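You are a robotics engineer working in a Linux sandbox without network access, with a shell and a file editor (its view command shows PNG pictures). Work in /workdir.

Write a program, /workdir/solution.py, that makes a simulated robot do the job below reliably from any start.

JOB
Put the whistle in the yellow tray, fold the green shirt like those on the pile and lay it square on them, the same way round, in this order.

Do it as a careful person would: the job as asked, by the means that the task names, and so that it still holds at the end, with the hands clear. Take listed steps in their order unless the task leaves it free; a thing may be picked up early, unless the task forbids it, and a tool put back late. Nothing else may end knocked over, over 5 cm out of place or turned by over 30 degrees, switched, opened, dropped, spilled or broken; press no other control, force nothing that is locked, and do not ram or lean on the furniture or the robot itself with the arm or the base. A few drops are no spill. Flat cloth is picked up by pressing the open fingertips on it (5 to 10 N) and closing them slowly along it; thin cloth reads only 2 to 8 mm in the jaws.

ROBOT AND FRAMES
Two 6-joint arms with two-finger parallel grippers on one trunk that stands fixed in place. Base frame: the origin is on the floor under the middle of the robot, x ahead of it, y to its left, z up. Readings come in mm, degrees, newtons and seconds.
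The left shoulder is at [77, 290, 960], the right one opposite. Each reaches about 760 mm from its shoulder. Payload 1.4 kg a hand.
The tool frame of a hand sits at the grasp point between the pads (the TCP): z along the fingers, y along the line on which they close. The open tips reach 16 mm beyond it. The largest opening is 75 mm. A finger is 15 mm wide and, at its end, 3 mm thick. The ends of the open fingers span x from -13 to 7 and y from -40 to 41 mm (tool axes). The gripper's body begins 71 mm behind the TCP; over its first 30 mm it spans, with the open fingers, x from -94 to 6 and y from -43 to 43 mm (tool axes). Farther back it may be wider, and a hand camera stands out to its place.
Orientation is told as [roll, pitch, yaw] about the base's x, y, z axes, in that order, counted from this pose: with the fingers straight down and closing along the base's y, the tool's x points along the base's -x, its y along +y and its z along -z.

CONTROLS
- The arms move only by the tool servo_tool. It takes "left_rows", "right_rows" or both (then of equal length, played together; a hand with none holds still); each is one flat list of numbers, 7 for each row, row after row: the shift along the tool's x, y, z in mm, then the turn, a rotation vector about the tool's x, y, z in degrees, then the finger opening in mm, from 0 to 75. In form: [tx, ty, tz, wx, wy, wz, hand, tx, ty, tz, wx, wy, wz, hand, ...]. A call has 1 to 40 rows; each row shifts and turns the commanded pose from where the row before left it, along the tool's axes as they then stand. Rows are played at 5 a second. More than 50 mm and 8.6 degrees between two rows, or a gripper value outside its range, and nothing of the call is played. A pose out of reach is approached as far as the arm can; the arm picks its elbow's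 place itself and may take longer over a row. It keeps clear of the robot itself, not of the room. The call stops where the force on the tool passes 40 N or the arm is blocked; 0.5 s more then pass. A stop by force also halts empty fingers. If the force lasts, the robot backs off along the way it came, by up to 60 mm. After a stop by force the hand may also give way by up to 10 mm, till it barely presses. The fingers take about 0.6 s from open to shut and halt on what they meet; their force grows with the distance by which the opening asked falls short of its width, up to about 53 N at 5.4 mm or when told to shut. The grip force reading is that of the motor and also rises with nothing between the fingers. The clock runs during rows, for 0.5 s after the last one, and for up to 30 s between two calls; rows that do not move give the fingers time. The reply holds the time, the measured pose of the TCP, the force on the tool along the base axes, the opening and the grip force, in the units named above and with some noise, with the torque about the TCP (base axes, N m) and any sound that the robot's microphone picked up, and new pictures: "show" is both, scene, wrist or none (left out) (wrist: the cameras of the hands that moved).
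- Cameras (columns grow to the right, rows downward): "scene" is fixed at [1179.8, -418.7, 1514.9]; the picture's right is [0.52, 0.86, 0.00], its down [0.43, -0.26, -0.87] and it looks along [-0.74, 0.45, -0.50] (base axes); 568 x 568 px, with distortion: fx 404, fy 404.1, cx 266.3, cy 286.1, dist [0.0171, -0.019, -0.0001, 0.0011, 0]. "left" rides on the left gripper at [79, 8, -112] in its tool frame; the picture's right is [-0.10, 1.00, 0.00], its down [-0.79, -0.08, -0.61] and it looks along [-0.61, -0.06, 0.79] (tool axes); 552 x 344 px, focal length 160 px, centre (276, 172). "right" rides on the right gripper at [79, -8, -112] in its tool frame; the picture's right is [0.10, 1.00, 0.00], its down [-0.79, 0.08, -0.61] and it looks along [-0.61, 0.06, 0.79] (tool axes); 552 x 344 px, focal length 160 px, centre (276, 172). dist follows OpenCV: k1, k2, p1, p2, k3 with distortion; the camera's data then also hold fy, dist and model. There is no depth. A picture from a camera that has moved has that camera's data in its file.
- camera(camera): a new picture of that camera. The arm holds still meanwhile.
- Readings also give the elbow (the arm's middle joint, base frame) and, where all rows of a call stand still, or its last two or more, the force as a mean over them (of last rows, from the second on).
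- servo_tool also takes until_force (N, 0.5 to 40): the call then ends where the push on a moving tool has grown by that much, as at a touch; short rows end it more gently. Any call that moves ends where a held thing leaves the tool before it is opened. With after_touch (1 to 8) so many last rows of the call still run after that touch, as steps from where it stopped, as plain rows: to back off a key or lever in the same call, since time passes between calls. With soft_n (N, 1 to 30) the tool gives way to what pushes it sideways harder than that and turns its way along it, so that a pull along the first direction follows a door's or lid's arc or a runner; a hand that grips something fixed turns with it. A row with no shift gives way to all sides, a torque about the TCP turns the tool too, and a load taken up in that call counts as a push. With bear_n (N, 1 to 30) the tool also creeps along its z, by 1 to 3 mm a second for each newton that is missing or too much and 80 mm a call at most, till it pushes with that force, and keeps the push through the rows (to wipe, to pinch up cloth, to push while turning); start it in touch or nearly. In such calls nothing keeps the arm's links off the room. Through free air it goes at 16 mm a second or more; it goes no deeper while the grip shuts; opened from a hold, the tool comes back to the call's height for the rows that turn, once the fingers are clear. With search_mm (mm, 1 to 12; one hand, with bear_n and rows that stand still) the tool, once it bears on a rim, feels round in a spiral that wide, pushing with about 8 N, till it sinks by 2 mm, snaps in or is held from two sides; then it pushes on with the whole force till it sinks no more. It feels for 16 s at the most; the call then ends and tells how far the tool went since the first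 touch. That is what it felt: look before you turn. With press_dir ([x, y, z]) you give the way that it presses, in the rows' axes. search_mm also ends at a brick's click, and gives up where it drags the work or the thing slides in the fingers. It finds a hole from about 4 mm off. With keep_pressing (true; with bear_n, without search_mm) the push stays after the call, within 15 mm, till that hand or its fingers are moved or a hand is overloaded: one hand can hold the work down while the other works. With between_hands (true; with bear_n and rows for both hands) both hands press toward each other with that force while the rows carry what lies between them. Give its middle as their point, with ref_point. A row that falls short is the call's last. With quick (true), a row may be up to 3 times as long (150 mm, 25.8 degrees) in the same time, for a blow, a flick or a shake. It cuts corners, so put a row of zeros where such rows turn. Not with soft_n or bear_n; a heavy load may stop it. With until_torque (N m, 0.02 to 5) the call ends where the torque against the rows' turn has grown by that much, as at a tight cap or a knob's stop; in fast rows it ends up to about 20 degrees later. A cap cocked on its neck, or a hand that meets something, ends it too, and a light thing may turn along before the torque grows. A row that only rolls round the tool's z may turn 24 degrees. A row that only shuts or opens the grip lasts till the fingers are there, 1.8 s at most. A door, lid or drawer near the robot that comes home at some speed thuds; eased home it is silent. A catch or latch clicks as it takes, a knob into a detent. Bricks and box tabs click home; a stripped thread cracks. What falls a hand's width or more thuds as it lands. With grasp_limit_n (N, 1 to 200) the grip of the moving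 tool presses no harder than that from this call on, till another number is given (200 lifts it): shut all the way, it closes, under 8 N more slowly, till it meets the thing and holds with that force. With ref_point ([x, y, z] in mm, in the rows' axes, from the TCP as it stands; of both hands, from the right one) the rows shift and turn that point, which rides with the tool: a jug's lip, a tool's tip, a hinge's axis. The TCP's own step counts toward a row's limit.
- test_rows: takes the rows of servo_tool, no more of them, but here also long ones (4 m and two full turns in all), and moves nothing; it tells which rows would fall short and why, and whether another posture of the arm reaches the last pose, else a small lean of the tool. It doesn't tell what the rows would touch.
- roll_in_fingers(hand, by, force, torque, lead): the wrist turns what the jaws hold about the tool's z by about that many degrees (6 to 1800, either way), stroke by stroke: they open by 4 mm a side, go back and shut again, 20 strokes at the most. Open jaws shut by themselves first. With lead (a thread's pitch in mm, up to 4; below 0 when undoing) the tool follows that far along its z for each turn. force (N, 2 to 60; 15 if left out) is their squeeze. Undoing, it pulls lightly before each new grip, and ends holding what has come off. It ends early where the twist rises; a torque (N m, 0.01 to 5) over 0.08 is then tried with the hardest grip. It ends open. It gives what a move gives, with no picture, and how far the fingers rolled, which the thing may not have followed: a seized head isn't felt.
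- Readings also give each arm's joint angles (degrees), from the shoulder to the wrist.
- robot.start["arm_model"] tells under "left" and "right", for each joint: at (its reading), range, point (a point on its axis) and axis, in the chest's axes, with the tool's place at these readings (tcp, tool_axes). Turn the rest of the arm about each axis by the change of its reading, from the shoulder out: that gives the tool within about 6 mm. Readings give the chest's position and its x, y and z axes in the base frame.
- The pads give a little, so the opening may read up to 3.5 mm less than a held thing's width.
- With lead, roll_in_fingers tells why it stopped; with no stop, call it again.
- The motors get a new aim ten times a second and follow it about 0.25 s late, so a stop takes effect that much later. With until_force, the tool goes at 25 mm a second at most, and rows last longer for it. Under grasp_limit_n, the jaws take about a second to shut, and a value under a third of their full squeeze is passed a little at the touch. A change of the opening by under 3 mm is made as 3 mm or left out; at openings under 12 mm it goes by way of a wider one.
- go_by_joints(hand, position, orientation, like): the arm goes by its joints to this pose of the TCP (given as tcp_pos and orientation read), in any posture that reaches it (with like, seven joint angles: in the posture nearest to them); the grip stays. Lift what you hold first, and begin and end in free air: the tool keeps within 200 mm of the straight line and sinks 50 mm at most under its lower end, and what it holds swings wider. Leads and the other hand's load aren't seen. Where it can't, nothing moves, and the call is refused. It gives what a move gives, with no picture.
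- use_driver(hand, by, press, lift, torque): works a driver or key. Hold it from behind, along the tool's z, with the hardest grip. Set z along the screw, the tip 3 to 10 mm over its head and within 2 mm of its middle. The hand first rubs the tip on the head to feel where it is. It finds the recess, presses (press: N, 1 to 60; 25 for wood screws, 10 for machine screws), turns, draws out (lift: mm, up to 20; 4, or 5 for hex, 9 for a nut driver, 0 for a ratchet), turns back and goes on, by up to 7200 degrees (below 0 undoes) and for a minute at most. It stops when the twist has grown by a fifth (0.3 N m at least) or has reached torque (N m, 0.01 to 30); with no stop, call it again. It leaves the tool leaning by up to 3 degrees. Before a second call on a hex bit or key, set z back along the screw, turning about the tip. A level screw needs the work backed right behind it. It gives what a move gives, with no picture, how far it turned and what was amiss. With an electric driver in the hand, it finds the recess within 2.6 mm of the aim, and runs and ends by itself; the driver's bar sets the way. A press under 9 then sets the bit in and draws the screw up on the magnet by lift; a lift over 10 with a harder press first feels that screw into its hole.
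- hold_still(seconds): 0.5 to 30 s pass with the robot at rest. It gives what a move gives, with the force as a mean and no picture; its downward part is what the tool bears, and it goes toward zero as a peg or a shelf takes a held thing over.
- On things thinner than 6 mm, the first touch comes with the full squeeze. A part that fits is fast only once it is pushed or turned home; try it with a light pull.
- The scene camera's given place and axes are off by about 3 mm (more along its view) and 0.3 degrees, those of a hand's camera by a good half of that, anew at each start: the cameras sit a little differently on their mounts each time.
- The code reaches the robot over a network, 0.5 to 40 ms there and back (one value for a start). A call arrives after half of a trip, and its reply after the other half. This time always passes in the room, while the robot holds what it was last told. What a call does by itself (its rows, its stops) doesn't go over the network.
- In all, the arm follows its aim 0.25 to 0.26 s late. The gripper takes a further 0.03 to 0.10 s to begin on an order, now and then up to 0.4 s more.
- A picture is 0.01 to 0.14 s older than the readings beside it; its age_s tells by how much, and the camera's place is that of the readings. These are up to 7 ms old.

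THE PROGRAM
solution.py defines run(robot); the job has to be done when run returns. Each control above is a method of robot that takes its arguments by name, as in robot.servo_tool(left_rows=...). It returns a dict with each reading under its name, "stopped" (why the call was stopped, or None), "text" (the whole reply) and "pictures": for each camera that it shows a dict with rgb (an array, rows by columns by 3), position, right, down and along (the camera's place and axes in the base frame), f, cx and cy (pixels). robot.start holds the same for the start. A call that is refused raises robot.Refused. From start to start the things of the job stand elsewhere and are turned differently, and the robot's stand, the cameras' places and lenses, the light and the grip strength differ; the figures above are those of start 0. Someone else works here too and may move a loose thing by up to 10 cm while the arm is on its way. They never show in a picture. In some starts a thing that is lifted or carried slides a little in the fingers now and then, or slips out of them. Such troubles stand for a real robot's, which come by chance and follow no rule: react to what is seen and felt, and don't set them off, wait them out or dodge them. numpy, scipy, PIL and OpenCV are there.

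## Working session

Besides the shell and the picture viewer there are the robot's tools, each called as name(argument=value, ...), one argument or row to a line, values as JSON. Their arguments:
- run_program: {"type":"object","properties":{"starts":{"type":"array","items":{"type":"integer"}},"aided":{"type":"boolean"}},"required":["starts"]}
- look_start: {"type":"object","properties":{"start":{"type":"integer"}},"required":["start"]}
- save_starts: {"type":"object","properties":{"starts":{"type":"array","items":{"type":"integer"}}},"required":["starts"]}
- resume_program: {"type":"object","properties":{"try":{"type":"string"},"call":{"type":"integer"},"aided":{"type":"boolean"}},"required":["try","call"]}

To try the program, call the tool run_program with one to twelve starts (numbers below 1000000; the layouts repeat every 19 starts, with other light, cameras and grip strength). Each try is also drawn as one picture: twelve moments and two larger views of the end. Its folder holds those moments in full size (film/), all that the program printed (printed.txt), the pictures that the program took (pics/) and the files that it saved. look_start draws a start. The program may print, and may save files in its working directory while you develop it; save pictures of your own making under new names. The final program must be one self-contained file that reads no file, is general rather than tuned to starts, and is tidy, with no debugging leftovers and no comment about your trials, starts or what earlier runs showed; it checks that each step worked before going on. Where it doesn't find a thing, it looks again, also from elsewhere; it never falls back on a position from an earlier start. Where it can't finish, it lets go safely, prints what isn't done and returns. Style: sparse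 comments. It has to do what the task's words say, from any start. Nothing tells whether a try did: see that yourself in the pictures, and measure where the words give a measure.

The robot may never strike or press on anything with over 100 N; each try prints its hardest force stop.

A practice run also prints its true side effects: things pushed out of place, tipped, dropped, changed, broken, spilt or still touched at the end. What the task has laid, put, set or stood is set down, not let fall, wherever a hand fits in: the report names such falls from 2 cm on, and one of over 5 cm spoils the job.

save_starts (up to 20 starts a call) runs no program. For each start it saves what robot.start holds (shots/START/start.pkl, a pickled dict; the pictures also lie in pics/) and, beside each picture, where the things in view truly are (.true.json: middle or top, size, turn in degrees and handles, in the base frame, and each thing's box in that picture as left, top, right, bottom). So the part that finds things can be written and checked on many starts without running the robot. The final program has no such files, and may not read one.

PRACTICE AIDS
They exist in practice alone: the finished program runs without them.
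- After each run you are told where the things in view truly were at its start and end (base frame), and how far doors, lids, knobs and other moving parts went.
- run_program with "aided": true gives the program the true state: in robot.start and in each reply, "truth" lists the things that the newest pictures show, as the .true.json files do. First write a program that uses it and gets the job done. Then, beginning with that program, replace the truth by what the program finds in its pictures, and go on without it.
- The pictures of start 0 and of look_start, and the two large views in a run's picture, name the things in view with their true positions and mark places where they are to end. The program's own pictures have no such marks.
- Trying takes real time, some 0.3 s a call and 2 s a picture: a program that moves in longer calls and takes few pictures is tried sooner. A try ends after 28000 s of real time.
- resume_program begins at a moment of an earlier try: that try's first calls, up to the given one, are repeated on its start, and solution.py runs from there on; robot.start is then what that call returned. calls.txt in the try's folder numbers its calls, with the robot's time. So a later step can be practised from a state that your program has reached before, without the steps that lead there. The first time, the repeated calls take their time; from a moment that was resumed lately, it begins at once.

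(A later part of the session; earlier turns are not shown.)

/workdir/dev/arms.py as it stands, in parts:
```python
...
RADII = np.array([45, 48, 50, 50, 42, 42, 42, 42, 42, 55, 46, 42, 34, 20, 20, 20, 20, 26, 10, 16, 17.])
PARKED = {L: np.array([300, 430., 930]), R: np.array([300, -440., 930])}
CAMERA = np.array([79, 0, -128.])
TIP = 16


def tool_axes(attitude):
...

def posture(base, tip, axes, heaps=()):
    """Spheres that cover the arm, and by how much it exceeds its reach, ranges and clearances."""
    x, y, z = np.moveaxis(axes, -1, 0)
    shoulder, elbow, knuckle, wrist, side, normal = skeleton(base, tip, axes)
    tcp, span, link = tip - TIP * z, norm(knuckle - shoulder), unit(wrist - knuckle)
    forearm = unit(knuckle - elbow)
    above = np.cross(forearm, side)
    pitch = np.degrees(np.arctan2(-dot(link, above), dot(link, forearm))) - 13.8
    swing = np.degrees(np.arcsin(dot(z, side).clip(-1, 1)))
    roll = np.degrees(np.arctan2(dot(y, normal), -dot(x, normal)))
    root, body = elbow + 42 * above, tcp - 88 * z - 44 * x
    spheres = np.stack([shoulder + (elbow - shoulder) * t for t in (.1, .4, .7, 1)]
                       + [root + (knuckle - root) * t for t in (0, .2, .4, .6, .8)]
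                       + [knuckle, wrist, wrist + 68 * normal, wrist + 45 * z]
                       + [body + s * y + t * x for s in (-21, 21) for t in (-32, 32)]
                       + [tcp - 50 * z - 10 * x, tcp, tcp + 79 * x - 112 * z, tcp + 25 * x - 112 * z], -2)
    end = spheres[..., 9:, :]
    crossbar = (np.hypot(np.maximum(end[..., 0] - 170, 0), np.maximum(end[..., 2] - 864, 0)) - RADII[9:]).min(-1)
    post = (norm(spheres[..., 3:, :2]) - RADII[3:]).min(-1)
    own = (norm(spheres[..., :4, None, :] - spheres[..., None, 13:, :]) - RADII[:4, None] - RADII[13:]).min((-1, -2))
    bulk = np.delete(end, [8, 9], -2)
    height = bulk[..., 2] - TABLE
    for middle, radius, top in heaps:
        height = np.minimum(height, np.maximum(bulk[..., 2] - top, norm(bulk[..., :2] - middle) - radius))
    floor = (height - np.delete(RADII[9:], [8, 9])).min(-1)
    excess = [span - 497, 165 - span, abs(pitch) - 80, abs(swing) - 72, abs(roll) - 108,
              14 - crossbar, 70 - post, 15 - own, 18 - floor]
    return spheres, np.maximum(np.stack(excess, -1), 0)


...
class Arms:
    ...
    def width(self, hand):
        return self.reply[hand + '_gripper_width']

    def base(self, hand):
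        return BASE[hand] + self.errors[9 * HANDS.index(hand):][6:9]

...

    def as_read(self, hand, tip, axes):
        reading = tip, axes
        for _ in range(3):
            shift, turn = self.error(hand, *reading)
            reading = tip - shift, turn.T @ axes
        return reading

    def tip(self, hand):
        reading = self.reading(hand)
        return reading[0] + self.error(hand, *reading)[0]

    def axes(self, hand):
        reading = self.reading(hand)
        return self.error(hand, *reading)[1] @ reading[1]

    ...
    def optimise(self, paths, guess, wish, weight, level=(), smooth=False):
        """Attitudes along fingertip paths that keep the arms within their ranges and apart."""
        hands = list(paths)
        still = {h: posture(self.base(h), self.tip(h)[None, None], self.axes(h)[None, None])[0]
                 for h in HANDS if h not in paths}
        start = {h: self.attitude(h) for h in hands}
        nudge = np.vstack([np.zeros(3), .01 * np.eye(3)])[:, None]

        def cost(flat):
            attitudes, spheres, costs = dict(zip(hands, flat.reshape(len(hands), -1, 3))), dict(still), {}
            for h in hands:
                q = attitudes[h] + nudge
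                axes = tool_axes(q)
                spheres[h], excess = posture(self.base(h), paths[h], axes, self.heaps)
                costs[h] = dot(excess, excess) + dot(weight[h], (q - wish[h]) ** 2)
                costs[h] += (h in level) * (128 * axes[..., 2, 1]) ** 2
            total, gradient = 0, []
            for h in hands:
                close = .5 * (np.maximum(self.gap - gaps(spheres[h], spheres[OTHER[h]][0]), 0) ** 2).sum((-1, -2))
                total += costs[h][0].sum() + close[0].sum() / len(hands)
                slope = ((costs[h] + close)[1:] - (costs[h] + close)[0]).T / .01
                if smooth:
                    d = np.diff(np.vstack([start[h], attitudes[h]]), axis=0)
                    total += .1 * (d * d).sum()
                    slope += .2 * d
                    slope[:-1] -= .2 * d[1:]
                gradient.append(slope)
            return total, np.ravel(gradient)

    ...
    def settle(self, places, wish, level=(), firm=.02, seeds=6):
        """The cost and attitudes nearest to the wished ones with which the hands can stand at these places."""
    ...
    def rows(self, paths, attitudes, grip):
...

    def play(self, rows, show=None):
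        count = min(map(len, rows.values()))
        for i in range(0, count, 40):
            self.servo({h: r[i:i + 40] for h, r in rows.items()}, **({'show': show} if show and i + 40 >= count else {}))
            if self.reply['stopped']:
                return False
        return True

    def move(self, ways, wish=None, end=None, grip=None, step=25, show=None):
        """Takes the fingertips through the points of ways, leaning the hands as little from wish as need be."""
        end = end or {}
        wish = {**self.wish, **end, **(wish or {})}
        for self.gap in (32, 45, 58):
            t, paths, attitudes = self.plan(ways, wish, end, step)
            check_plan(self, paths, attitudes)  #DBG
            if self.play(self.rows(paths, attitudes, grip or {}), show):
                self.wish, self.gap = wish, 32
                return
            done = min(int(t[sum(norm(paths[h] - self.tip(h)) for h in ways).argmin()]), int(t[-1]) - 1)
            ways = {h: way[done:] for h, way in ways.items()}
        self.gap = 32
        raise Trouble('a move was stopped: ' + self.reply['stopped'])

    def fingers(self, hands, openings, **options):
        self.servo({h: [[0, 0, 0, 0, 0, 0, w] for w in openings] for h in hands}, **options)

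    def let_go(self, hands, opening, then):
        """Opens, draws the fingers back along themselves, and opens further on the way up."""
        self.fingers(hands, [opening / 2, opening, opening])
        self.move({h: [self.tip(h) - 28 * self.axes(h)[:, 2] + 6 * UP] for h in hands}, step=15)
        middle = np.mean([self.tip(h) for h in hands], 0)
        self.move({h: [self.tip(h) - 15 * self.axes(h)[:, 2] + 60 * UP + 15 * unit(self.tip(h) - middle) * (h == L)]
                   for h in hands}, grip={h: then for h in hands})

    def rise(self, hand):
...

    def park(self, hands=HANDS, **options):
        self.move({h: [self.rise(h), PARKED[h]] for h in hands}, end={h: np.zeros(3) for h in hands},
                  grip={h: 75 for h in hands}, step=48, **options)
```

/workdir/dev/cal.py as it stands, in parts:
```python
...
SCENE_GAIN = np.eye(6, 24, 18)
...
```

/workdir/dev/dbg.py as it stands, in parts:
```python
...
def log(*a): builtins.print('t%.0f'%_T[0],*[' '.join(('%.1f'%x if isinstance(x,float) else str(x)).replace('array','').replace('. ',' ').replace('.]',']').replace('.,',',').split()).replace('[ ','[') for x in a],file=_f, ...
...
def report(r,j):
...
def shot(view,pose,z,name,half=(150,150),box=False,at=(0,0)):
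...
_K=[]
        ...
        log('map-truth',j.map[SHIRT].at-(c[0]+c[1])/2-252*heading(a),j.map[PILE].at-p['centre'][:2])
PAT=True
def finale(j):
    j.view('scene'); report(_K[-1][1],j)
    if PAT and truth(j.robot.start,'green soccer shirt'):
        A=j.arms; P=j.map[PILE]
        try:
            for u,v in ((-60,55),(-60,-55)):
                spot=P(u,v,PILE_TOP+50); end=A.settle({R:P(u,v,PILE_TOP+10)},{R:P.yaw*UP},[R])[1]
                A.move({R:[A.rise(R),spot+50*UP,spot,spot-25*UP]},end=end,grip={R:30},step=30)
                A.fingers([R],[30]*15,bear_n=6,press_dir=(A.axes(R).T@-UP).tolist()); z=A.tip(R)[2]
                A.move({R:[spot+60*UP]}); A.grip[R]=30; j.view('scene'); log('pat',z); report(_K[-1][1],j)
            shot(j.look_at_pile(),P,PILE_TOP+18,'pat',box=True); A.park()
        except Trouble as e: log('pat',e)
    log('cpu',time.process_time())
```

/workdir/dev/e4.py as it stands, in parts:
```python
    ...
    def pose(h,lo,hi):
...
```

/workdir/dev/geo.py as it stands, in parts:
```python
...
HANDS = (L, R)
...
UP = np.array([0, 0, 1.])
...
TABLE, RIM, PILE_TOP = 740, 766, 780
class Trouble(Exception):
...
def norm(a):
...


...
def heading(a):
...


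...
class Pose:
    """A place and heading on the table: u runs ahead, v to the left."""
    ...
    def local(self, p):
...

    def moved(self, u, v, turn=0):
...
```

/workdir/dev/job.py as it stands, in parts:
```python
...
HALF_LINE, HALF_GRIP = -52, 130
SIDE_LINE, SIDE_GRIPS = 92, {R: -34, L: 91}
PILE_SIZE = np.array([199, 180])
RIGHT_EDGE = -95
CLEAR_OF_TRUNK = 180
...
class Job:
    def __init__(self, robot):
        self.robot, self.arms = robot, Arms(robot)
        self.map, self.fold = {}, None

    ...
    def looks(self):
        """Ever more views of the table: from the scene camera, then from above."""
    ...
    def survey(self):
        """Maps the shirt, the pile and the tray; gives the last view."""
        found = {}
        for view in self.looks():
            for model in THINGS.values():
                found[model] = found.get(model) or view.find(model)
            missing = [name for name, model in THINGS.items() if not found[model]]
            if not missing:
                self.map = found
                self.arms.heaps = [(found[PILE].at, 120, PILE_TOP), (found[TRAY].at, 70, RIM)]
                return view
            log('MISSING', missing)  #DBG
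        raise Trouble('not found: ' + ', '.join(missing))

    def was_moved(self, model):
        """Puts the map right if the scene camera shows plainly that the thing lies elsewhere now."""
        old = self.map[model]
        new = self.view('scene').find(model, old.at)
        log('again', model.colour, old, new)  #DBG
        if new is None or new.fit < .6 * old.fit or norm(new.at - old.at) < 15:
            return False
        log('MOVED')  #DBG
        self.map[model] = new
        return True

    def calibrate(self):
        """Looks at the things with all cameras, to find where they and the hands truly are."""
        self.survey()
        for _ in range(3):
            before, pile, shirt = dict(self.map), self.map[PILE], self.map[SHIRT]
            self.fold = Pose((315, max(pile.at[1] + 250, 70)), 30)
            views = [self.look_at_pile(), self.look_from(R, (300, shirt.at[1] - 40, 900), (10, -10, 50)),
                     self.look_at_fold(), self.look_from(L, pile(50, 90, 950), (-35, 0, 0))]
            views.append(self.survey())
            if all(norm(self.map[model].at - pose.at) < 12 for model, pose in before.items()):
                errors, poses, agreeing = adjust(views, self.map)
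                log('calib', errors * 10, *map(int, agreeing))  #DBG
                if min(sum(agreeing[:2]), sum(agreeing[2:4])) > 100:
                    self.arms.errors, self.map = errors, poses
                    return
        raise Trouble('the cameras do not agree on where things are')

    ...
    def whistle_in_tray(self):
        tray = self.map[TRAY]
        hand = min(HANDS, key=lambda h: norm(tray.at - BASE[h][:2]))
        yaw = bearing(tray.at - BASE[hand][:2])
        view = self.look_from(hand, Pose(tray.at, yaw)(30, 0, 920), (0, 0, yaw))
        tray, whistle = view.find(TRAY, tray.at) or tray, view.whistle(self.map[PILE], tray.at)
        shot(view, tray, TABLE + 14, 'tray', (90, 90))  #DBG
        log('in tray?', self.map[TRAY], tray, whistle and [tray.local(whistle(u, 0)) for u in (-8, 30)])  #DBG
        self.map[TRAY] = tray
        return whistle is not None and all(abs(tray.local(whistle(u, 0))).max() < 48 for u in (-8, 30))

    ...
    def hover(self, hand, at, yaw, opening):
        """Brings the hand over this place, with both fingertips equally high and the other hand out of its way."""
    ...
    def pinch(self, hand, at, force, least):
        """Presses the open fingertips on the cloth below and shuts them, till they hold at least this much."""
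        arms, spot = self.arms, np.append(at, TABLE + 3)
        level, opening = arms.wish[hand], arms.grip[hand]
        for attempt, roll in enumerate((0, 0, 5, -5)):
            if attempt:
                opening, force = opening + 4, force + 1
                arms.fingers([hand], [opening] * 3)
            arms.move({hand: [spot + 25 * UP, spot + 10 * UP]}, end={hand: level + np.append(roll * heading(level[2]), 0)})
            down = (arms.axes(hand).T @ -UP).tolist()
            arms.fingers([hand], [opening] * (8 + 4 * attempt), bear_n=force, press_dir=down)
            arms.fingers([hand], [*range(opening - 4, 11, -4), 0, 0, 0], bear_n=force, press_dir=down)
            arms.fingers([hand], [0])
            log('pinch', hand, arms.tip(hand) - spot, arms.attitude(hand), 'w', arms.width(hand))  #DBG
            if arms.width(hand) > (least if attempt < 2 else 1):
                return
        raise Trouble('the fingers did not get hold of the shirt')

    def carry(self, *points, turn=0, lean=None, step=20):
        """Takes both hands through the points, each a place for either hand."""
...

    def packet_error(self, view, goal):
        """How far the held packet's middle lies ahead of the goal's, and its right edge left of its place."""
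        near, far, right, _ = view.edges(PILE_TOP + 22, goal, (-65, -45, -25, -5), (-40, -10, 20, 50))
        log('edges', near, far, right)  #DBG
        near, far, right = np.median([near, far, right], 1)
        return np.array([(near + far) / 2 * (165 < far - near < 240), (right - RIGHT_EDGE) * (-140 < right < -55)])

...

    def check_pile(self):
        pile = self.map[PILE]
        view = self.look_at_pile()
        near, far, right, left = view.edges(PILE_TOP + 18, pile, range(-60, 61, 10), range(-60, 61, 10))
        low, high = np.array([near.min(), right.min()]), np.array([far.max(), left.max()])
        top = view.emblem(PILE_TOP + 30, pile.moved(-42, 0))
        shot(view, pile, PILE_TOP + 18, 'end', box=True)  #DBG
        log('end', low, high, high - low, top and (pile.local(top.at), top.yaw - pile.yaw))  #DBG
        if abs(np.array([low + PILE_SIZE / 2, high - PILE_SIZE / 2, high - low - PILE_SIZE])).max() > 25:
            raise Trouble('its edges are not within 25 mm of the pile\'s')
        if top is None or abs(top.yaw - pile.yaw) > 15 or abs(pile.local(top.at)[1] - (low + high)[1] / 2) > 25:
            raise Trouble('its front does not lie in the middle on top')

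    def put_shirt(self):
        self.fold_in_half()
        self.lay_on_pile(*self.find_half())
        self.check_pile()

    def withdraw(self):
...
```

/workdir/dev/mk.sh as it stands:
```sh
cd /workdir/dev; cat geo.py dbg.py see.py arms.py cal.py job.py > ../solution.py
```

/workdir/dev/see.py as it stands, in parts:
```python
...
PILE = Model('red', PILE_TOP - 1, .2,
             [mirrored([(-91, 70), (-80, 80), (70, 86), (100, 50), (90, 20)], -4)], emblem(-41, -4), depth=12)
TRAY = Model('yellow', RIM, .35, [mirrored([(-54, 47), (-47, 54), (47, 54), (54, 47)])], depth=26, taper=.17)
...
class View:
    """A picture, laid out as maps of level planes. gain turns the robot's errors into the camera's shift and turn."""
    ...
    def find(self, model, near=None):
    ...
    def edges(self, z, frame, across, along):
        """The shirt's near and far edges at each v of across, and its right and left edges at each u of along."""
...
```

View /workdir/dev/t.png

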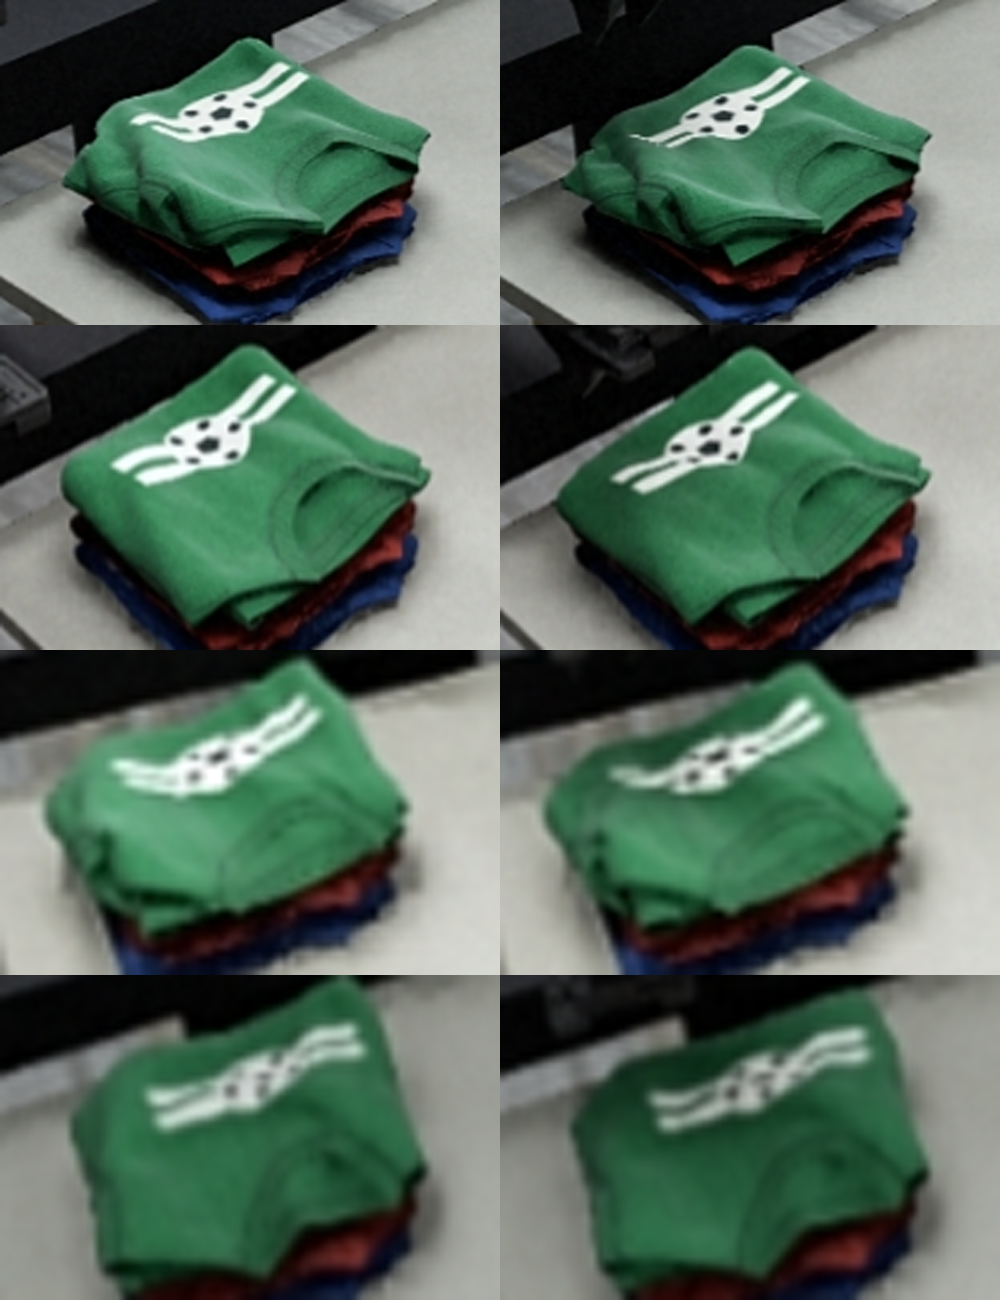

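```bash
cd /workdir/dev
python - <<'EOF'
def rep(a,b,n=1):
    global s
    assert s.count(a)>=1,a
    if n==1: assert s.count(a)==1,a
    s=s.replace(a,b)
s=open('arms.py').read()
rep("TIP = 16\n","TIP = 16\nBAR_FRONT, BAR_TOP = 170, 864\n")
rep("def posture(base, tip, axes, heaps=()):","def posture(base, tip, axes, heaps=(), margin=0):")
rep("    crossbar = (np.hypot(np.maximum(end[..., 0] - 170, 0), np.maximum(end[..., 2] - 864, 0)) - RADII[9:]).min(-1)\n",
    "    crossbar = (norm(np.maximum(end[..., ::2] - [BAR_FRONT + margin, BAR_TOP], 0)) - RADII[9:]).min(-1)\n")
rep("        nudge = np.vstack(","        margin = {h: max(0, self.tip(h)[0] - self.reading(h)[0][0]) for h in hands}\n        nudge = np.vstack(")
rep("posture(self.base(h), paths[h], axes, self.heaps)","posture(self.base(h), paths[h], axes, self.heaps, margin[h])")
rep('''    def as_read(self, hand, tip, axes):
        reading = tip, axes
''','''    def as_read(self, hand, tip, axes):
        """The reading that brings the hand to this pose, but no nearer to the crossbar than the robot allows."""
        reading = tip, axes
''')
rep('''            reading = tip - shift, turn.T @ axes
        return reading
''','''            reading = tip - shift, turn.T @ axes
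        if tip[2] < BAR_TOP + 20:
            reading[0][0] = max(reading[0][0], BAR_FRONT + 27 + max(0, TIP * reading[1][0, 2]))
        return reading
''')
rep('''            if self.reply['stopped']:
                return False
        return True
''','''            if self.reply['stopped'] or 'out of reach' in self.reply['text']:
                return False
        return True
''')
rep('''            if self.play(self.rows(paths, attitudes, grip or {}), show):
''','''            played = self.play(self.rows(paths, attitudes, grip or {}))
            if played or all(norm(self.tip(h) - paths[h][-1]) < 12 for h in ways):
''')
rep("raise Trouble('a move was stopped: ' + self.reply['stopped'])","raise Trouble(f'a move fell short: {self.reply[\"stopped\"] or \"out of reach\"}')")
rep("def play(self, rows, show=None):","def play(self, rows):")
rep(", **({'show': show} if show and i + 40 >= count else {}))",")")
rep("step=25, show=None):","step=25):")
rep('''    def park(self, hands=HANDS, **options):
        self.move({h: [self.rise(h), PARKED[h]] for h in hands}, end={h: np.zeros(3) for h in hands},
                  grip={h: 75 for h in hands}, step=48, **options)''','''    def park(self):
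        self.move({h: [self.rise(h), PARKED[h]] for h in HANDS}, end={h: np.zeros(3) for h in HANDS},
                  grip={L: 75, R: 75}, step=48)''')
open('arms.py','w').write(s)

s=open('job.py').read()
rep("SIDE_LINE, SIDE_GRIPS = 92, {R: -34, L: 91}","SIDE_LINE, SIDE_SLANT, SIDE_GRIPS = 103, 5.5, {R: -34, L: 89}")
rep("RIGHT_EDGE = -95","RIGHT_EDGE = -91")
rep("self.map, self.fold = {}, None","self.map, self.in_scene, self.fold = {}, {}, None")
rep('''gives the last view."""
        found = {}
        for view in self.looks():
''','''gives the views that this took."""
        found, views = {}, []
        for view in self.looks():
            views.append(view)
''')
rep("                return view\n            log('MISSING'","                return views\n            log('MISSING'")
a=s.index("        old = self.map[model]\n"); b=s.index("    def calibrate(")
s=s[:a]+'''        old, mapped = self.in_scene[model], self.map[model]
        new = self.view('scene').find(model, mapped.at)
        log('again', model.colour, old, new)  #DBG
        if old is None or new is None or new.fit < .6 * old.fit or norm(new.at - old.at) < 13:
            return False
        log('MOVED')  #DBG
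        self.in_scene[model] = new
        self.map[model] = Pose(mapped.at + new.at - old.at, mapped.yaw + new.yaw - old.yaw)
        return True

'''+s[b:]
rep("            views.append(self.survey())\n","            views += self.survey()\n")
rep('''                    self.arms.errors, self.map = errors, poses
''','''                    scene = View(views[4].picture, SCENE_GAIN, errors)
                    self.in_scene = {model: scene.find(model, pose.at) for model, pose in poses.items()}
                    self.arms.errors, self.map = errors, poses
''')
rep("Pose(tray.at, yaw)(30, 0, 920)","Pose(tray.at, yaw)(-45, 0, 920)")
rep("        self.map[TRAY] = tray\n        return whistle is not None","        return whistle is not None")
rep('''            arms.fingers([hand], [*range(opening - 4, 11, -4), 0, 0, 0], bear_n=force, press_dir=down)
''','''            for _ in range(3):
                arms.fingers([hand], [*range(int(arms.width(hand)) - 3, 11, -4), 0, 0, 0], bear_n=force, press_dir=down)
                if not arms.reply['stopped']:
                    break
''')
a=s.index("    def packet_error("); b=s.index("    def check_pile(")
s=s[:a]+'''    def right_edge_error(self, goal):
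        """How far the held packet's right edge lies left of its place, as far as the scene camera can tell."""
        view = self.view('scene')
        near, far, right, _ = np.median(view.edges(PILE_TOP + 18, goal, (-65, -45, -25, -5), (-40, -10, 20, 50)), 1)
        shot(view, self.map[PILE], PILE_TOP + 18, 'lay%d' % sum(1 for _ in _N), box=True); _N.append(0)  #DBG
        log('edges', near, far, right); report(_K[-1][1], self)  #DBG
        return right - RIGHT_EDGE if -140 < right < -50 and 150 < far - near < 260 else None

    def lay_on_pile(self, half, fold_u):
        """Lifts the shirt by its left fold line and lays it on the pile to and fro, so that both sides go under."""
        arms, side = self.arms, half.moved(0, SIDE_LINE, SIDE_SLANT)
        grips = {R: SIDE_GRIPS[R] + np.clip(fold_u + 55, -10, 15), L: SIDE_GRIPS[L]}

        def line(pose, v, z):
            return {h: pose(u, v, z) for h, u in grips.items()}

        def goal():
            pile = self.map[PILE]
            arms.heaps = [(pile.at, 140, PILE_TOP + 20), (self.map[TRAY].at, 70, RIM)]
            return pile.moved(max(0, CLEAR_OF_TRUNK - min(pile(-96, v)[0] for v in (-75, 75))), 0)

        def path(*points):
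            frame = goal().moved(-43 - (fold_u + 55) / 2, 0, -3)
            return [line(frame, v, PILE_TOP + z) for v, z in points]

        for h, least in ((R, 3), (L, 5)):
            self.hover(h, side(grips[h], 0), side.yaw, 55)
            self.pinch(h, side(grips[h], 0), 10, least)
        self.carry(line(side, -12, TABLE + 60), line(side, -75, TABLE + 225), line(side, -100, TABLE + 360),
                   lean={L: (0, 0), R: (0, 0)})
        slack, turn = 0, goal().yaw - 3 - side.yaw
        lean = {h: -42 * heading(goal().yaw - 3) for h in HANDS}
        for attempt in range(4):
            lift = [(26, 110), (0, 230)] if attempt else []
            self.carry(*path(*lift, (84 + slack, 347)), turn=turn, lean={h: .6 * t for h, t in lean.items()})
            turn = 0
            if not attempt and self.was_moved(PILE):
                self.carry(*path((84 + slack, 347)))
            arms.fingers(HANDS, [0] * 3)
            self.carry(*path((-18 + slack, 233), (-79 + slack / 2, 180 - slack / 2)), step=12)
            self.carry(*path((-40 + slack / 2, 134 - slack / 3), (12, 72), (46, 45), (71, 27)), lean=lean, step=12)
            error = self.right_edge_error(goal())
            log('lay', attempt, slack, error, *[arms.width(h) for h in HANDS])  #DBG
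            if attempt and (attempt > 1 if error is None else abs(error) < 3 + 4 * attempt):
                break
            slack = np.clip(slack - 1.5 * (error or 0), -35, 35)
        arms.let_go(HANDS, 44, 75)

    def pat_down(self):
        """Presses the corners where the folds cross."""
        arms, pile = self.arms, self.map[PILE]
        arms.move({L: [arms.rise(L), PARKED[L]], R: [arms.rise(R)] * 2}, end={L: np.zeros(3)}, step=45)
        self.view('scene'); report(_K[-1][1], self)  #DBG
        for u, v in ((-76, 66), (-68, -58), (-76, 0)):
            spot = pile(u, v, PILE_TOP + 25)
            end = arms.settle({R: spot - 15 * UP}, {R: pile.yaw * UP}, [R])[1]
            arms.move({R: [spot + 60 * UP, spot + 25 * UP, spot]}, end=end, grip={R: 26}, step=30)
            arms.fingers([R], [26] * 15, bear_n=7, press_dir=(arms.axes(R).T @ -UP).tolist())
            log('pat', pile.local(arms.tip(R)[:2]), arms.tip(R)[2])  #DBG
            arms.move({R: [spot + 60 * UP]})
            self.view('scene'); report(_K[-1][1], self)  #DBG

'''+s[b:]
rep("        self.check_pile()\n","        self.pat_down()\n        self.check_pile()\n")
open('job.py','w').write(s)

s=open('dbg.py').read()
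a=s.index("PAT=True"); s=s[:a]+'''_N=[]
def finale(j):
    j.view('scene'); report(_K[-1][1],j); log('cpu',time.process_time())


'''
open('dbg.py','w').write(s)
EOF
sh mk.sh; ERR=1 python fake.py 8 9; grep -vE "again|TRUTH" /tmp/fake/log.txt | cut -c1-150
```

```text
Not done: fold the green shirt and lay it square on the pile (its edges are not within 25 mm of the pile's)
Not done: fold the green shirt and lay it square on the pile (its edges are not within 25 mm of the pile's)
t0 === start 8
t17 calib [3 8 3 -39 18 9 -154 -79 82 2 0 5 -22 -3 -10 -72 5 38 0 0 0 0 0 0] 179 88 110 113 180
t17 map (456 200 20d f0.61) (264 -138 -6d f0.57) (550 -280 -1d f0.89)
t17 map-truth [-9 -1] [-8 1]
t18 whistle (545 -68 -3d f0.72)
t18 grasp 9.8 right [-1 -20 -3] [-0 -20 0] False
t21 seen (538 -58 -1d f0.71)
t24 grasped [545 -57 746] 22
t28 placed [542 -280 751] 22
t33 in tray? (550 -280 -1d f0.89) (542 -272 0d f0.73) None
t43 pinch right [0 0 10] [3 1 -71] w 6
t52 pinch left [-0 -0 10] [-2 -1 -69] w 6
t61 release 6 6
t68 half (470 192 21d f0.64) [-228 -184 -232 -149 -132] [134 141 136 146 130]
t68 fh the shirt did not fold in half
t79 pinch right [0 0 10] [13 -11 50] w 6
t88 pinch left [0 -0 10] [-9 14 34] w 6
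t106 edges 0.0 0.0 87.7
t106 lay 0 0 None 6 6
t120 edges 0.0 0.0 87.7
t120 lay 1 0.0 None 6 6
t135 edges 0.0 0.0 87.7
t135 lay 2 0.0 None 6 6
t147 pat [-76 66] 805.0
t154 pat [-64 -58] 805.0
t160 pat [-71 1] 805.0
t165 end [0 0] [0 300] [0 300] None
t165 NOT DONE its edges are not within 25 mm of the pile's
t170 cpu 32.1
t170 === start 9
t17 calib [3 8 3 -39 18 9 -154 -79 82 2 0 5 -22 -3 -10 -72 5 38 0 0 0 0 0 0] 187 105 165 144 233
t17 map (420 266 5d f0.67) (278 -92 17d f0.63) (522 -128 77d f0.88)
t17 map-truth [-11 -14] [-13 -13]
t18 whistle (513 17 21d f0.75)
t18 grasp 11.9 right [9 -22 21] [8 -23 20] False
t22 seen (504 21 22d f0.73)
t24 grasped [511 24 746] 22
t28 placed [515 -131 751] 22
t33 in tray? (522 -128 77d f0.88) (510 -124 78d f0.71) None
t42 pinch right [0 0 10] [17 1 93] w 6
t52 pinch left [0 -0 10] [-0 -0 -85] w 6
t62 release 6 6
t71 half (434 260 5d f0.61) [-193 -199 -195 -203 -204] [130 145 135 145 135]
t71 fh the shirt did not fold in half
t82 pinch right [0 0 10] [22 -15 55] w 6
t91 pinch left [0 -0 10] [-6 9 34] w 6
t108 edges 0.0 0.0 174.5
t108 lay 0 0 None 6 6
t123 edges 0.0 0.0 174.5
t123 lay 1 0.0 None 6 6
t138 edges 0.0 0.0 174.5
t138 lay 2 0.0 None 6 6
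t150 pat [-70 64] 805.0
t157 pat [-68 -58] 805.0
t163 pat [-76 -0] 805.0
t167 end [0 0] [222 297] [222 297] None
t167 NOT DONE its edges are not within 25 mm of the pile's
t172 cpu 62.2
```

run_program(
  starts=[28,33,41,46,48,50,51,53,54,55,56],
  aided=true,
)

```text
start 28: the program ran to its end; ended at 207 s after 91 calls; force stops 0; side effects: none; picture: runs/016_start28/film.png
truly, at the start (base frame, mm): whistle middle [534.0, 32.0, 749.0], turned 8.0 degrees; tray top [529.0, -114.0, 744.0], turned -104.0 degrees; green soccer shirt middle [384.0, 276.0, 742.0], its own corners (two of the hem, then the upper outer ends) [[167.0, 409.0, 742.0], [192.0, 109.0, 742.0], [504.0, 56.0, 743.0], [465.0, 514.0, 743.0]], the middle of its top edge [563.0, 292.0, 742.0], 100% lying open; folded red soccer shirt middle [291.0, -79.0, 770.0], turned -73.0 degrees; folded blue soccer shirt middle [299.0, -79.0, 750.0], turned -75.0 degrees; yellow tray middle [529.0, -114.0, 753.0], turned -104.0 degrees
truly, at the end (base frame, mm): whistle middle [539.0, -111.0, 753.0], turned 3.0 degrees; tray top [529.0, -114.0, 744.0], turned -104.0 degrees; green soccer shirt middle [283.0, -79.0, 794.0], its own corners (two of the hem, then the upper outer ends) [[363.0, -12.0, 782.0], [362.0, -55.0, 782.0], [320.0, -63.0, 782.0], [291.0, -94.0, 800.0]], the middle of its top edge [374.0, -52.0, 795.0], 27% lying open; folded red soccer shirt middle [291.0, -79.0, 770.0], turned -73.0 degrees; folded blue soccer shirt middle [298.0, -79.0, 750.0], turned -75.0 degrees; bar drawing middle [310.0, 830.0, 876.0], its own corners [[188.0, 957.0, 876.0], [217.0, 680.0, 877.0], [432.0, 703.0, 876.0], [403.0, 980.0, 876.0]], 100% lying open; bar unit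 top drawer middle [332.0, 830.0, 793.0], slid to 0.0 (shut 0.0, open 420.0); yellow tray middle [529.0, -114.0, 753.0], turned -104.0 degrees
truly, parts that move: bar unit top drawer slides from 0 (shut) to 420 (open) mm: 0 at the start, 0 to 0 on the way, 0 at the end

start 33: the program ran to its end; ended at 219 s after 96 calls; force stops 0; side effects: none; picture: runs/016_start33/film.png
truly, at the start (base frame, mm): whistle middle [552.0, -174.0, 749.0], turned -25.0 degrees; tray top [540.0, -295.0, 744.0], turned -78.0 degrees; green soccer shirt middle [434.0, 140.0, 742.0], its own corners (two of the hem, then the upper outer ends) [[220.0, 278.0, 742.0], [238.0, -22.0, 742.0], [548.0, -83.0, 743.0], [521.0, 376.0, 743.0]], the middle of its top edge [614.0, 151.0, 742.0], 100% lying open; folded red soccer shirt middle [315.0, -189.0, 770.0], turned -89.0 degrees; folded blue soccer shirt middle [322.0, -196.0, 750.0], turned -92.0 degrees; yellow tray middle [540.0, -295.0, 753.0], turned -78.0 degrees
truly, at the end (base frame, mm): whistle middle [538.0, -292.0, 753.0], turned -21.0 degrees; tray top [540.0, -295.0, 744.0], turned -78.0 degrees; green soccer shirt middle [291.0, -184.0, 794.0], its own corners (two of the hem, then the upper outer ends) [[390.0, -115.0, 781.0], [366.0, -176.0, 782.0], [314.0, -160.0, 782.0], [322.0, -207.0, 801.0]], the middle of its top edge [384.0, -207.0, 791.0], 27% lying open; bar drawing middle [360.0, 680.0, 876.0], its own corners [[238.0, 807.0, 876.0], [267.0, 530.0, 877.0], [482.0, 553.0, 876.0], [453.0, 830.0, 876.0]], 100% lying open; bar unit top drawer middle [382.0, 680.0, 793.0], slid to 0.0 (shut 0.0, open 420.0); folded red soccer shirt middle [315.0, -189.0, 770.0], turned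 -89.0 degrees; folded blue soccer shirt middle [322.0, -196.0, 750.0], turned -92.0 degrees; yellow tray middle [540.0, -295.0, 753.0], turned -78.0 degrees; bar unit second drawer middle [379.0, 680.0, 653.0], slid to 0.0 (shut 0.0, open 420.0); work gloves middle [626.0, 678.0, 889.0], turned -82.0 degrees
truly, parts that move: bar unit top drawer slides from 0 (shut) to 420 (open) mm: 0 at the start, 0 to 0 on the way, 0 at the end; bar unit second drawer slides from 0 (shut) to 420 (open) mm: 0 at the start, 0 to 0 on the way, 0 at the end
Not done: fold the green shirt and lay it square on the pile (its edges are not within 25 mm of the pile's)

start 41: the program ran to its end; ended at 208 s after 90 calls; force stops 0; side effects: none; picture: runs/016_start41/film.png
truly, at the start (base frame, mm): whistle middle [494.0, -65.0, 749.0], turned 34.0 degrees; tray top [623.0, -126.0, 744.0], turned -118.0 degrees; green soccer shirt middle [423.0, 250.0, 742.0], its own corners (two of the hem, then the upper outer ends) [[187.0, 345.0, 742.0], [262.0, 53.0, 742.0], [578.0, 52.0, 743.0], [463.0, 498.0, 743.0]], the middle of its top edge [597.0, 295.0, 742.0], 100% lying open; folded red soccer shirt middle [292.0, -154.0, 770.0], turned -91.0 degrees; folded blue soccer shirt middle [298.0, -161.0, 750.0], turned -93.0 degrees
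truly, at the end (base frame, mm): whistle middle [617.0, -136.0, 753.0], turned 23.0 degrees; tray top [623.0, -126.0, 744.0], turned -118.0 degrees; green soccer shirt middle [269.0, -151.0, 792.0], its own corners (two of the hem, then the upper outer ends) [[348.0, -142.0, 782.0], [352.0, -186.0, 782.0], [311.0, -145.0, 782.0], [280.0, -161.0, 798.0]], the middle of its top edge [364.0, -150.0, 785.0], 31% lying open; folded red soccer shirt middle [291.0, -154.0, 770.0], turned -91.0 degrees; folded blue soccer shirt middle [298.0, -161.0, 750.0], turned -93.0 degrees; bar drawing middle [310.0, 780.0, 876.0], its own corners [[188.0, 907.0, 876.0], [217.0, 630.0, 877.0], [432.0, 653.0, 876.0], [403.0, 930.0, 876.0]], 100% lying open; bar unit top drawer middle [332.0, 780.0, 793.0], slid to 0.0 (shut 0.0, open 420.0)
truly, parts that move: bar unit top drawer slides from 0 (shut) to 420 (open) mm: 0 at the start, 0 to 0 on the way, 0 at the end; bar unit second drawer slides from 0 (shut) to 420 (open) mm: 0 at the start, 0 to 0 on the way, 0 at the end

start 46: the program ran to its end; ended at 204 s after 91 calls; force stops 0; side effects: none; picture: runs/016_start46/film.png
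truly, at the start (base frame, mm): whistle middle [560.0, -67.0, 749.0], turned -17.0 degrees; tray top [558.0, -276.0, 744.0], turned -90.0 degrees; green soccer shirt middle [420.0, 185.0, 742.0], its own corners (two of the hem, then the upper outer ends) [[176.0, 255.0, 742.0], [281.0, -28.0, 742.0], [595.0, 4.0, 743.0], [435.0, 436.0, 743.0]], the middle of its top edge [589.0, 247.0, 742.0], 100% lying open; folded red soccer shirt middle [272.0, -139.0, 770.0], turned -96.0 degrees; folded blue soccer shirt middle [277.0, -146.0, 750.0], turned -98.0 degrees; yellow tray middle [558.0, -276.0, 753.0], turned -90.0 degrees
truly, at the end (base frame, mm): whistle middle [555.0, -277.0, 753.0], turned -10.0 degrees; tray top [558.0, -276.0, 744.0], turned -90.0 degrees; green soccer shirt middle [263.0, -135.0, 792.0], its own corners (two of the hem, then the upper outer ends) [[359.0, -104.0, 782.0], [350.0, -179.0, 782.0], [316.0, -114.0, 783.0], [264.0, -154.0, 786.0]], the middle of its top edge [360.0, -142.0, 787.0], 30% lying open; bar drawing middle [310.0, 730.0, 876.0], its own corners [[188.0, 857.0, 876.0], [217.0, 580.0, 877.0], [432.0, 603.0, 876.0], [403.0, 880.0, 876.0]], 100% lying open; bar unit top drawer middle [332.0, 730.0, 793.0], slid to 0.0 (shut 0.0, open 420.0); folded red soccer shirt middle [272.0, -139.0, 770.0], turned -96.0 degrees; folded blue soccer shirt middle [277.0, -146.0, 750.0], turned -98.0 degrees; yellow tray middle [558.0, -276.0, 753.0], turned -90.0 degrees; bar unit second drawer middle [329.0, 730.0, 653.0], slid to 0.0 (shut 0.0, open 420.0); work gloves middle [576.0, 728.0, 889.0], turned -82.0 degrees
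truly, parts that move: bar unit top drawer slides from 0 (shut) to 420 (open) mm: 0 at the start, 0 to 0 on the way, 0 at the end; bar unit second drawer slides from 0 (shut) to 420 (open) mm: 0 at the start, 0 to 0 on the way, 0 at the end; orbital sander switch slides from 0 (shut) to 13 (open) mm: 0 at the start, 0 to 0 on the way, 0 at the end

start 48: the program ran to its end; ended at 216 s after 91 calls; force stops 0; side effects: none; picture: runs/016_start48/film.png
truly, at the start (base frame, mm): whistle middle [628.0, 13.0, 749.0], turned -18.0 degrees; tray top [516.0, -105.0, 744.0], turned -86.0 degrees; green soccer shirt middle [439.0, 294.0, 742.0], its own corners (two of the hem, then the upper outer ends) [[208.0, 401.0, 742.0], [267.0, 106.0, 742.0], [583.0, 88.0, 743.0], [493.0, 539.0, 743.0]], the middle of its top edge [615.0, 329.0, 742.0], 100% lying open; folded red soccer shirt middle [284.0, -88.0, 770.0], turned -77.0 degrees; folded blue soccer shirt middle [291.0, -90.0, 750.0], turned -80.0 degrees; yellow tray middle [516.0, -105.0, 753.0], turned -86.0 degrees
truly, at the end (base frame, mm): whistle middle [520.0, -105.0, 753.0], turned -43.0 degrees; tray top [516.0, -105.0, 744.0], turned -86.0 degrees; green soccer shirt middle [263.0, -97.0, 792.0], its own corners (two of the hem, then the upper outer ends) [[349.0, -32.0, 782.0], [328.0, -91.0, 782.0], [274.0, -82.0, 782.0], [306.0, -107.0, 794.0]], the middle of its top edge [358.0, -76.0, 786.0], 30% lying open; folded red soccer shirt middle [284.0, -88.0, 770.0], turned -77.0 degrees; folded blue soccer shirt middle [291.0, -90.0, 750.0], turned -80.0 degrees; bar drawing middle [310.0, 830.0, 876.0], its own corners [[188.0, 957.0, 876.0], [217.0, 680.0,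 877.0], [432.0, 703.0, 876.0], [403.0, 980.0, 876.0]], 100% lying open; bar unit top drawer middle [332.0, 830.0, 793.0], slid to 0.0 (shut 0.0, open 420.0); yellow tray middle [516.0, -105.0, 753.0], turned -86.0 degrees
truly, parts that move: bar unit top drawer slides from 0 (shut) to 420 (open) mm: 0 at the start, 0 to 0 on the way, 0 at the end

start 50: the program ran to its end; ended at 225 s after 95 calls; force stops 0; side effects: none; picture: runs/016_start50/film.png
truly, at the start (base frame, mm): whistle middle [492.0, -128.0, 749.0], turned -102.0 degrees; tray top [663.0, -154.0, 744.0], turned -75.0 degrees; green soccer shirt middle [445.0, 230.0, 742.0], its own corners (two of the hem, then the upper outer ends) [[231.0, 368.0, 742.0], [249.0, 68.0, 742.0], [559.0, 7.0, 743.0], [532.0, 466.0, 743.0]], the middle of its top edge [625.0, 241.0, 742.0], 100% lying open; folded red soccer shirt middle [319.0, -176.0, 770.0], turned -93.0 degrees; folded blue soccer shirt middle [324.0, -182.0, 750.0], turned -96.0 degrees
truly, at the end (base frame, mm): whistle middle [663.0, -147.0, 753.0], turned -169.0 degrees; tray top [663.0, -154.0, 744.0], turned -75.0 degrees; green soccer shirt middle [302.0, -175.0, 792.0], its own corners (two of the hem, then the upper outer ends) [[404.0, -125.0, 782.0], [392.0, -213.0, 782.0], [343.0, -189.0, 783.0], [303.0, -196.0, 793.0]], the middle of its top edge [394.0, -172.0, 796.0], 31% lying open; folded red soccer shirt middle [319.0, -175.0, 770.0], turned -93.0 degrees; folded blue soccer shirt middle [324.0, -182.0, 750.0], turned -95.0 degrees; bar drawing middle [360.0, 780.0, 876.0], its own corners [[238.0, 907.0, 876.0], [267.0, 630.0, 877.0], [482.0, 653.0, 876.0], [453.0, 930.0, 876.0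]], 100% lying open; bar unit top drawer middle [382.0, 780.0, 793.0], slid to 0.0 (shut 0.0, open 420.0)
truly, parts that move: bar unit top drawer slides from 0 (shut) to 420 (open) mm: 0 at the start, 0 to 0 on the way, 0 at the end; bar unit second drawer slides from 0 (shut) to 420 (open) mm: 0 at the start, 0 to 0 on the way, 0 at the end

start 51: the program ran to its end; ended at 200 s after 91 calls; force stops 0; side effects: none; picture: runs/016_start51/film.png
truly, at the start (base frame, mm): whistle middle [524.0, -142.0, 749.0], turned 125.0 degrees; tray top [640.0, -194.0, 744.0], turned -90.0 degrees; green soccer shirt middle [472.0, 251.0, 742.0], its own corners (two of the hem, then the upper outer ends) [[247.0, 369.0, 742.0], [291.0, 72.0, 742.0], [606.0, 38.0, 743.0], [538.0, 493.0, 743.0]], the middle of its top edge [650.0, 277.0, 742.0], 100% lying open; folded red soccer shirt middle [335.0, -110.0, 770.0], turned -92.0 degrees; folded blue soccer shirt middle [340.0, -117.0, 750.0], turned -94.0 degrees
truly, at the end (base frame, mm): whistle middle [642.0, -189.0, 753.0], turned 165.0 degrees; tray top [640.0, -194.0, 744.0], turned -90.0 degrees; green soccer shirt middle [313.0, -108.0, 793.0], its own corners (two of the hem, then the upper outer ends) [[407.0, -77.0, 782.0], [402.0, -136.0, 782.0], [348.0, -104.0, 783.0], [312.0, -132.0, 794.0]], the middle of its top edge [406.0, -108.0, 796.0], 28% lying open; bar drawing middle [360.0, 780.0, 876.0], its own corners [[238.0, 907.0, 876.0], [267.0, 630.0, 877.0], [482.0, 653.0, 876.0], [453.0, 930.0, 876.0]], 100% lying open; folded red soccer shirt middle [335.0, -109.0, 770.0], turned -92.0 degrees; folded blue soccer shirt middle [340.0, -116.0, 750.0], turned -94.0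 degrees; bar unit top drawer middle [382.0, 780.0, 793.0], slid to 0.0 (shut 0.0, open 420.0)
truly, parts that move: bar unit top drawer slides from 0 (shut) to 420 (open) mm: 0 at the start, 0 to 0 on the way, 0 at the end; bar unit second drawer slides from 0 (shut) to 420 (open) mm: 0 at the start, 0 to 0 on the way, 0 at the end

start 53: the program ran to its end; ended at 212 s after 88 calls; force stops 0; side effects: none; picture: runs/016_start53/film.png
truly, at the start (base frame, mm): whistle middle [508.0, -174.0, 749.0], turned 76.0 degrees; tray top [629.0, -235.0, 744.0], turned -67.0 degrees; green soccer shirt middle [403.0, 101.0, 742.0], its own corners (two of the hem, then the upper outer ends) [[196.0, 249.0, 742.0], [200.0, -52.0, 743.0], [507.0, -128.0, 743.0], [500.0, 333.0, 743.0]], the middle of its top edge [583.0, 104.0, 742.0], 100% lying open; folded red soccer shirt middle [273.0, -266.0, 770.0], turned -96.0 degrees; folded blue soccer shirt middle [278.0, -273.0, 750.0], turned -98.0 degrees
truly, at the end (base frame, mm): whistle middle [634.0, -242.0, 753.0], turned 17.0 degrees; tray top [629.0, -235.0, 744.0], turned -67.0 degrees; green soccer shirt middle [268.0, -260.0, 792.0], its own corners (two of the hem, then the upper outer ends) [[370.0, -231.0, 782.0], [357.0, -282.0, 782.0], [302.0, -252.0, 782.0], [283.0, -285.0, 793.0]], the middle of its top edge [359.0, -266.0, 792.0], 30% lying open; folded red soccer shirt middle [274.0, -265.0, 770.0], turned -96.0 degrees; folded blue soccer shirt middle [278.0, -272.0, 750.0], turned -98.0 degrees; bar drawing middle [310.0, 680.0, 876.0], its own corners [[188.0, 807.0, 876.0], [217.0, 530.0, 877.0], [432.0, 553.0, 876.0], [403.0, 830.0, 876.0]], 100% lying open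; bar unit top drawer middle [332.0, 680.0, 793.0], slid to 0.0 (shut 0.0, open 420.0); bar unit second drawer middle [329.0, 680.0, 653.0], slid to 0.0 (shut 0.0, open 420.0); work gloves middle [576.0, 678.0, 889.0], turned -82.0 degrees; yellow tray middle [629.0, -235.0, 753.0], turned -67.0 degrees
truly, parts that move: bar unit top drawer slides from 0 (shut) to 420 (open) mm: 0 at the start, 0 to 0 on the way, 0 at the end; bar unit second drawer slides from 0 (shut) to 420 (open) mm: 0 at the start, 0 to 0 on the way, 0 at the end
Not done: fold the green shirt and lay it square on the pile (a move fell short: out of reach)

start 54: the program ran to its end; ended at 227 s after 95 calls; force stops 0; side effects: none; picture: runs/016_start54/film.png
truly, at the start (base frame, mm): whistle middle [478.0, -6.0, 749.0], turned -48.0 degrees; tray top [597.0, -139.0, 744.0], turned -114.0 degrees; green soccer shirt middle [380.0, 260.0, 742.0], its own corners (two of the hem, then the upper outer ends) [[167.0, 400.0, 742.0], [183.0, 99.0, 743.0], [493.0, 36.0, 743.0], [469.0, 496.0, 743.0]], the middle of its top edge [560.0, 270.0, 742.0], 100% lying open; folded red soccer shirt middle [283.0, -130.0, 770.0], turned -86.0 degrees; folded blue soccer shirt middle [290.0, -135.0, 750.0], turned -89.0 degrees; yellow tray middle [597.0, -139.0, 753.0], turned -114.0 degrees
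truly, at the end (base frame, mm): whistle middle [586.0, -144.0, 753.0], turned -35.0 degrees; tray top [597.0, -139.0, 744.0], turned -114.0 degrees; green soccer shirt middle [268.0, -122.0, 791.0], its own corners (two of the hem, then the upper outer ends) [[359.0, -87.0, 782.0], [355.0, -137.0, 782.0], [296.0, -99.0, 782.0], [292.0, -123.0, 786.0]], the middle of its top edge [362.0, -109.0, 790.0], 30% lying open; folded red soccer shirt middle [284.0, -128.0, 770.0], turned -85.0 degrees; folded blue soccer shirt middle [291.0, -133.0, 750.0], turned -88.0 degrees; bar drawing middle [310.0, 830.0, 876.0], its own corners [[188.0, 957.0, 876.0], [217.0, 680.0, 877.0], [432.0, 703.0, 876.0], [403.0, 980.0, 876.0]], 100% lying open; bar unit top drawer middle [332.0, 830.0, 793.0], slid to 0.0 (shut 0.0, open 420.0)
truly, parts that move: bar unit top drawer slides from 0 (shut) to 420 (open) mm: 0 at the start, 0 to 0 on the way, 0 at the end

start 55: the program ran to its end; ended at 215 s after 95 calls; force stops 0; side effects: none; picture: runs/016_start55/film.png
truly, at the start (base frame, mm): whistle middle [543.0, -62.0, 749.0], turned -63.0 degrees; tray top [563.0, -209.0, 744.0], turned -81.0 degrees; green soccer shirt middle [394.0, 225.0, 742.0], its own corners (two of the hem, then the upper outer ends) [[183.0, 368.0, 742.0], [195.0, 67.0, 742.0], [503.0, -1.0, 743.0], [486.0, 459.0, 743.0]], the middle of its top edge [574.0, 232.0, 742.0], 100% lying open; folded red soccer shirt middle [301.0, -177.0, 770.0], turned -91.0 degrees; folded blue soccer shirt middle [307.0, -183.0, 750.0], turned -93.0 degrees; yellow tray middle [563.0, -209.0, 753.0], turned -81.0 degrees
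truly, at the end (base frame, mm): whistle middle [550.0, -207.0, 753.0], turned -50.0 degrees; tray top [563.0, -209.0, 744.0], turned -81.0 degrees; green soccer shirt middle [280.0, -175.0, 794.0], its own corners (two of the hem, then the upper outer ends) [[388.0, -116.0, 782.0], [357.0, -172.0, 789.0], [322.0, -159.0, 782.0], [285.0, -193.0, 799.0]], the middle of its top edge [371.0, -185.0, 790.0], 29% lying open; folded red soccer shirt middle [301.0, -177.0, 770.0], turned -91.0 degrees; folded blue soccer shirt middle [307.0, -183.0, 750.0], turned -93.0 degrees; bar drawing middle [310.0, 780.0, 876.0], its own corners [[188.0, 907.0, 876.0], [217.0, 630.0, 877.0], [432.0, 653.0, 876.0], [403.0, 930.0, 876.0]], 100% lying open; bar unit top drawer middle [332.0, 780.0, 793.0], slid to 0.0 (shut 0.0, open 420.0); yellow tray middle [563.0, -209.0, 753.0], turned -81.0 degrees
truly, parts that move: bar unit top drawer slides from 0 (shut) to 420 (open) mm: 0 at the start, 0 to 0 on the way, 0 at the end; bar unit second drawer slides from 0 (shut) to 420 (open) mm: 0 at the start, 0 to 0 on the way, 0 at the end

start 56: the program ran to its end; ended at 234 s after 100 calls; force stops 0; side effects: none; picture: runs/016_start56/film.png
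truly, at the start (base frame, mm): whistle middle [634.0, -24.0, 749.0], turned 161.0 degrees; tray top [540.0, -261.0, 744.0], turned -92.0 degrees; green soccer shirt middle [404.0, 185.0, 742.0], its own corners (two of the hem, then the upper outer ends) [[166.0, 273.0, 742.0], [249.0, -16.0, 742.0], [565.0, -8.0, 743.0], [438.0, 434.0, 743.0]], the middle of its top edge [578.0, 235.0, 742.0], 100% lying open; folded red soccer shirt middle [313.0, -219.0, 770.0], turned -90.0 degrees; folded blue soccer shirt middle [319.0, -225.0, 750.0], turned -93.0 degrees; yellow tray middle [540.0, -261.0, 753.0], turned -92.0 degrees
truly, at the end (base frame, mm): whistle middle [537.0, -258.0, 753.0], turned -163.0 degrees; tray top [540.0, -261.0, 744.0], turned -92.0 degrees; green soccer shirt middle [290.0, -217.0, 794.0], its own corners (two of the hem, then the upper outer ends) [[381.0, -174.0, 782.0], [383.0, -243.0, 782.0], [339.0, -213.0, 782.0], [249.0, -199.0, 782.0]], the middle of its top edge [382.0, -222.0, 796.0], 29% lying open; folded red soccer shirt middle [313.0, -218.0, 770.0], turned -90.0 degrees; folded blue soccer shirt middle [319.0, -225.0, 750.0], turned -92.0 degrees; bar drawing middle [310.0, 730.0, 876.0], its own corners [[188.0, 857.0, 876.0], [217.0, 580.0, 877.0], [432.0, 603.0, 876.0], [403.0, 880.0, 876.0]], 100% lying open; bar unit top drawer middle [332.0, 730.0, 793.0], slid to 0.0 (shut 0.0, open 420.0); yellow tray middle [540.0, -261.0, 753.0], turned -92.0 degrees; bar unit second drawer middle [329.0, 730.0, 653.0], slid to 0.0 (shut 0.0, open 420.0); work gloves middle [576.0, 728.0, 889.0], turned -82.0 degrees
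truly, parts that move: bar unit top drawer slides from 0 (shut) to 420 (open) mm: 0 at the start, 0 to 0 on the way, 0 at the end; bar unit second drawer slides from 0 (shut) to 420 (open) mm: 0 at the start, 0 to 0 on the way, 0 at the end
Not done: fold the green shirt and lay it square on the pile (its edges are not within 25 mm of the pile's)
```

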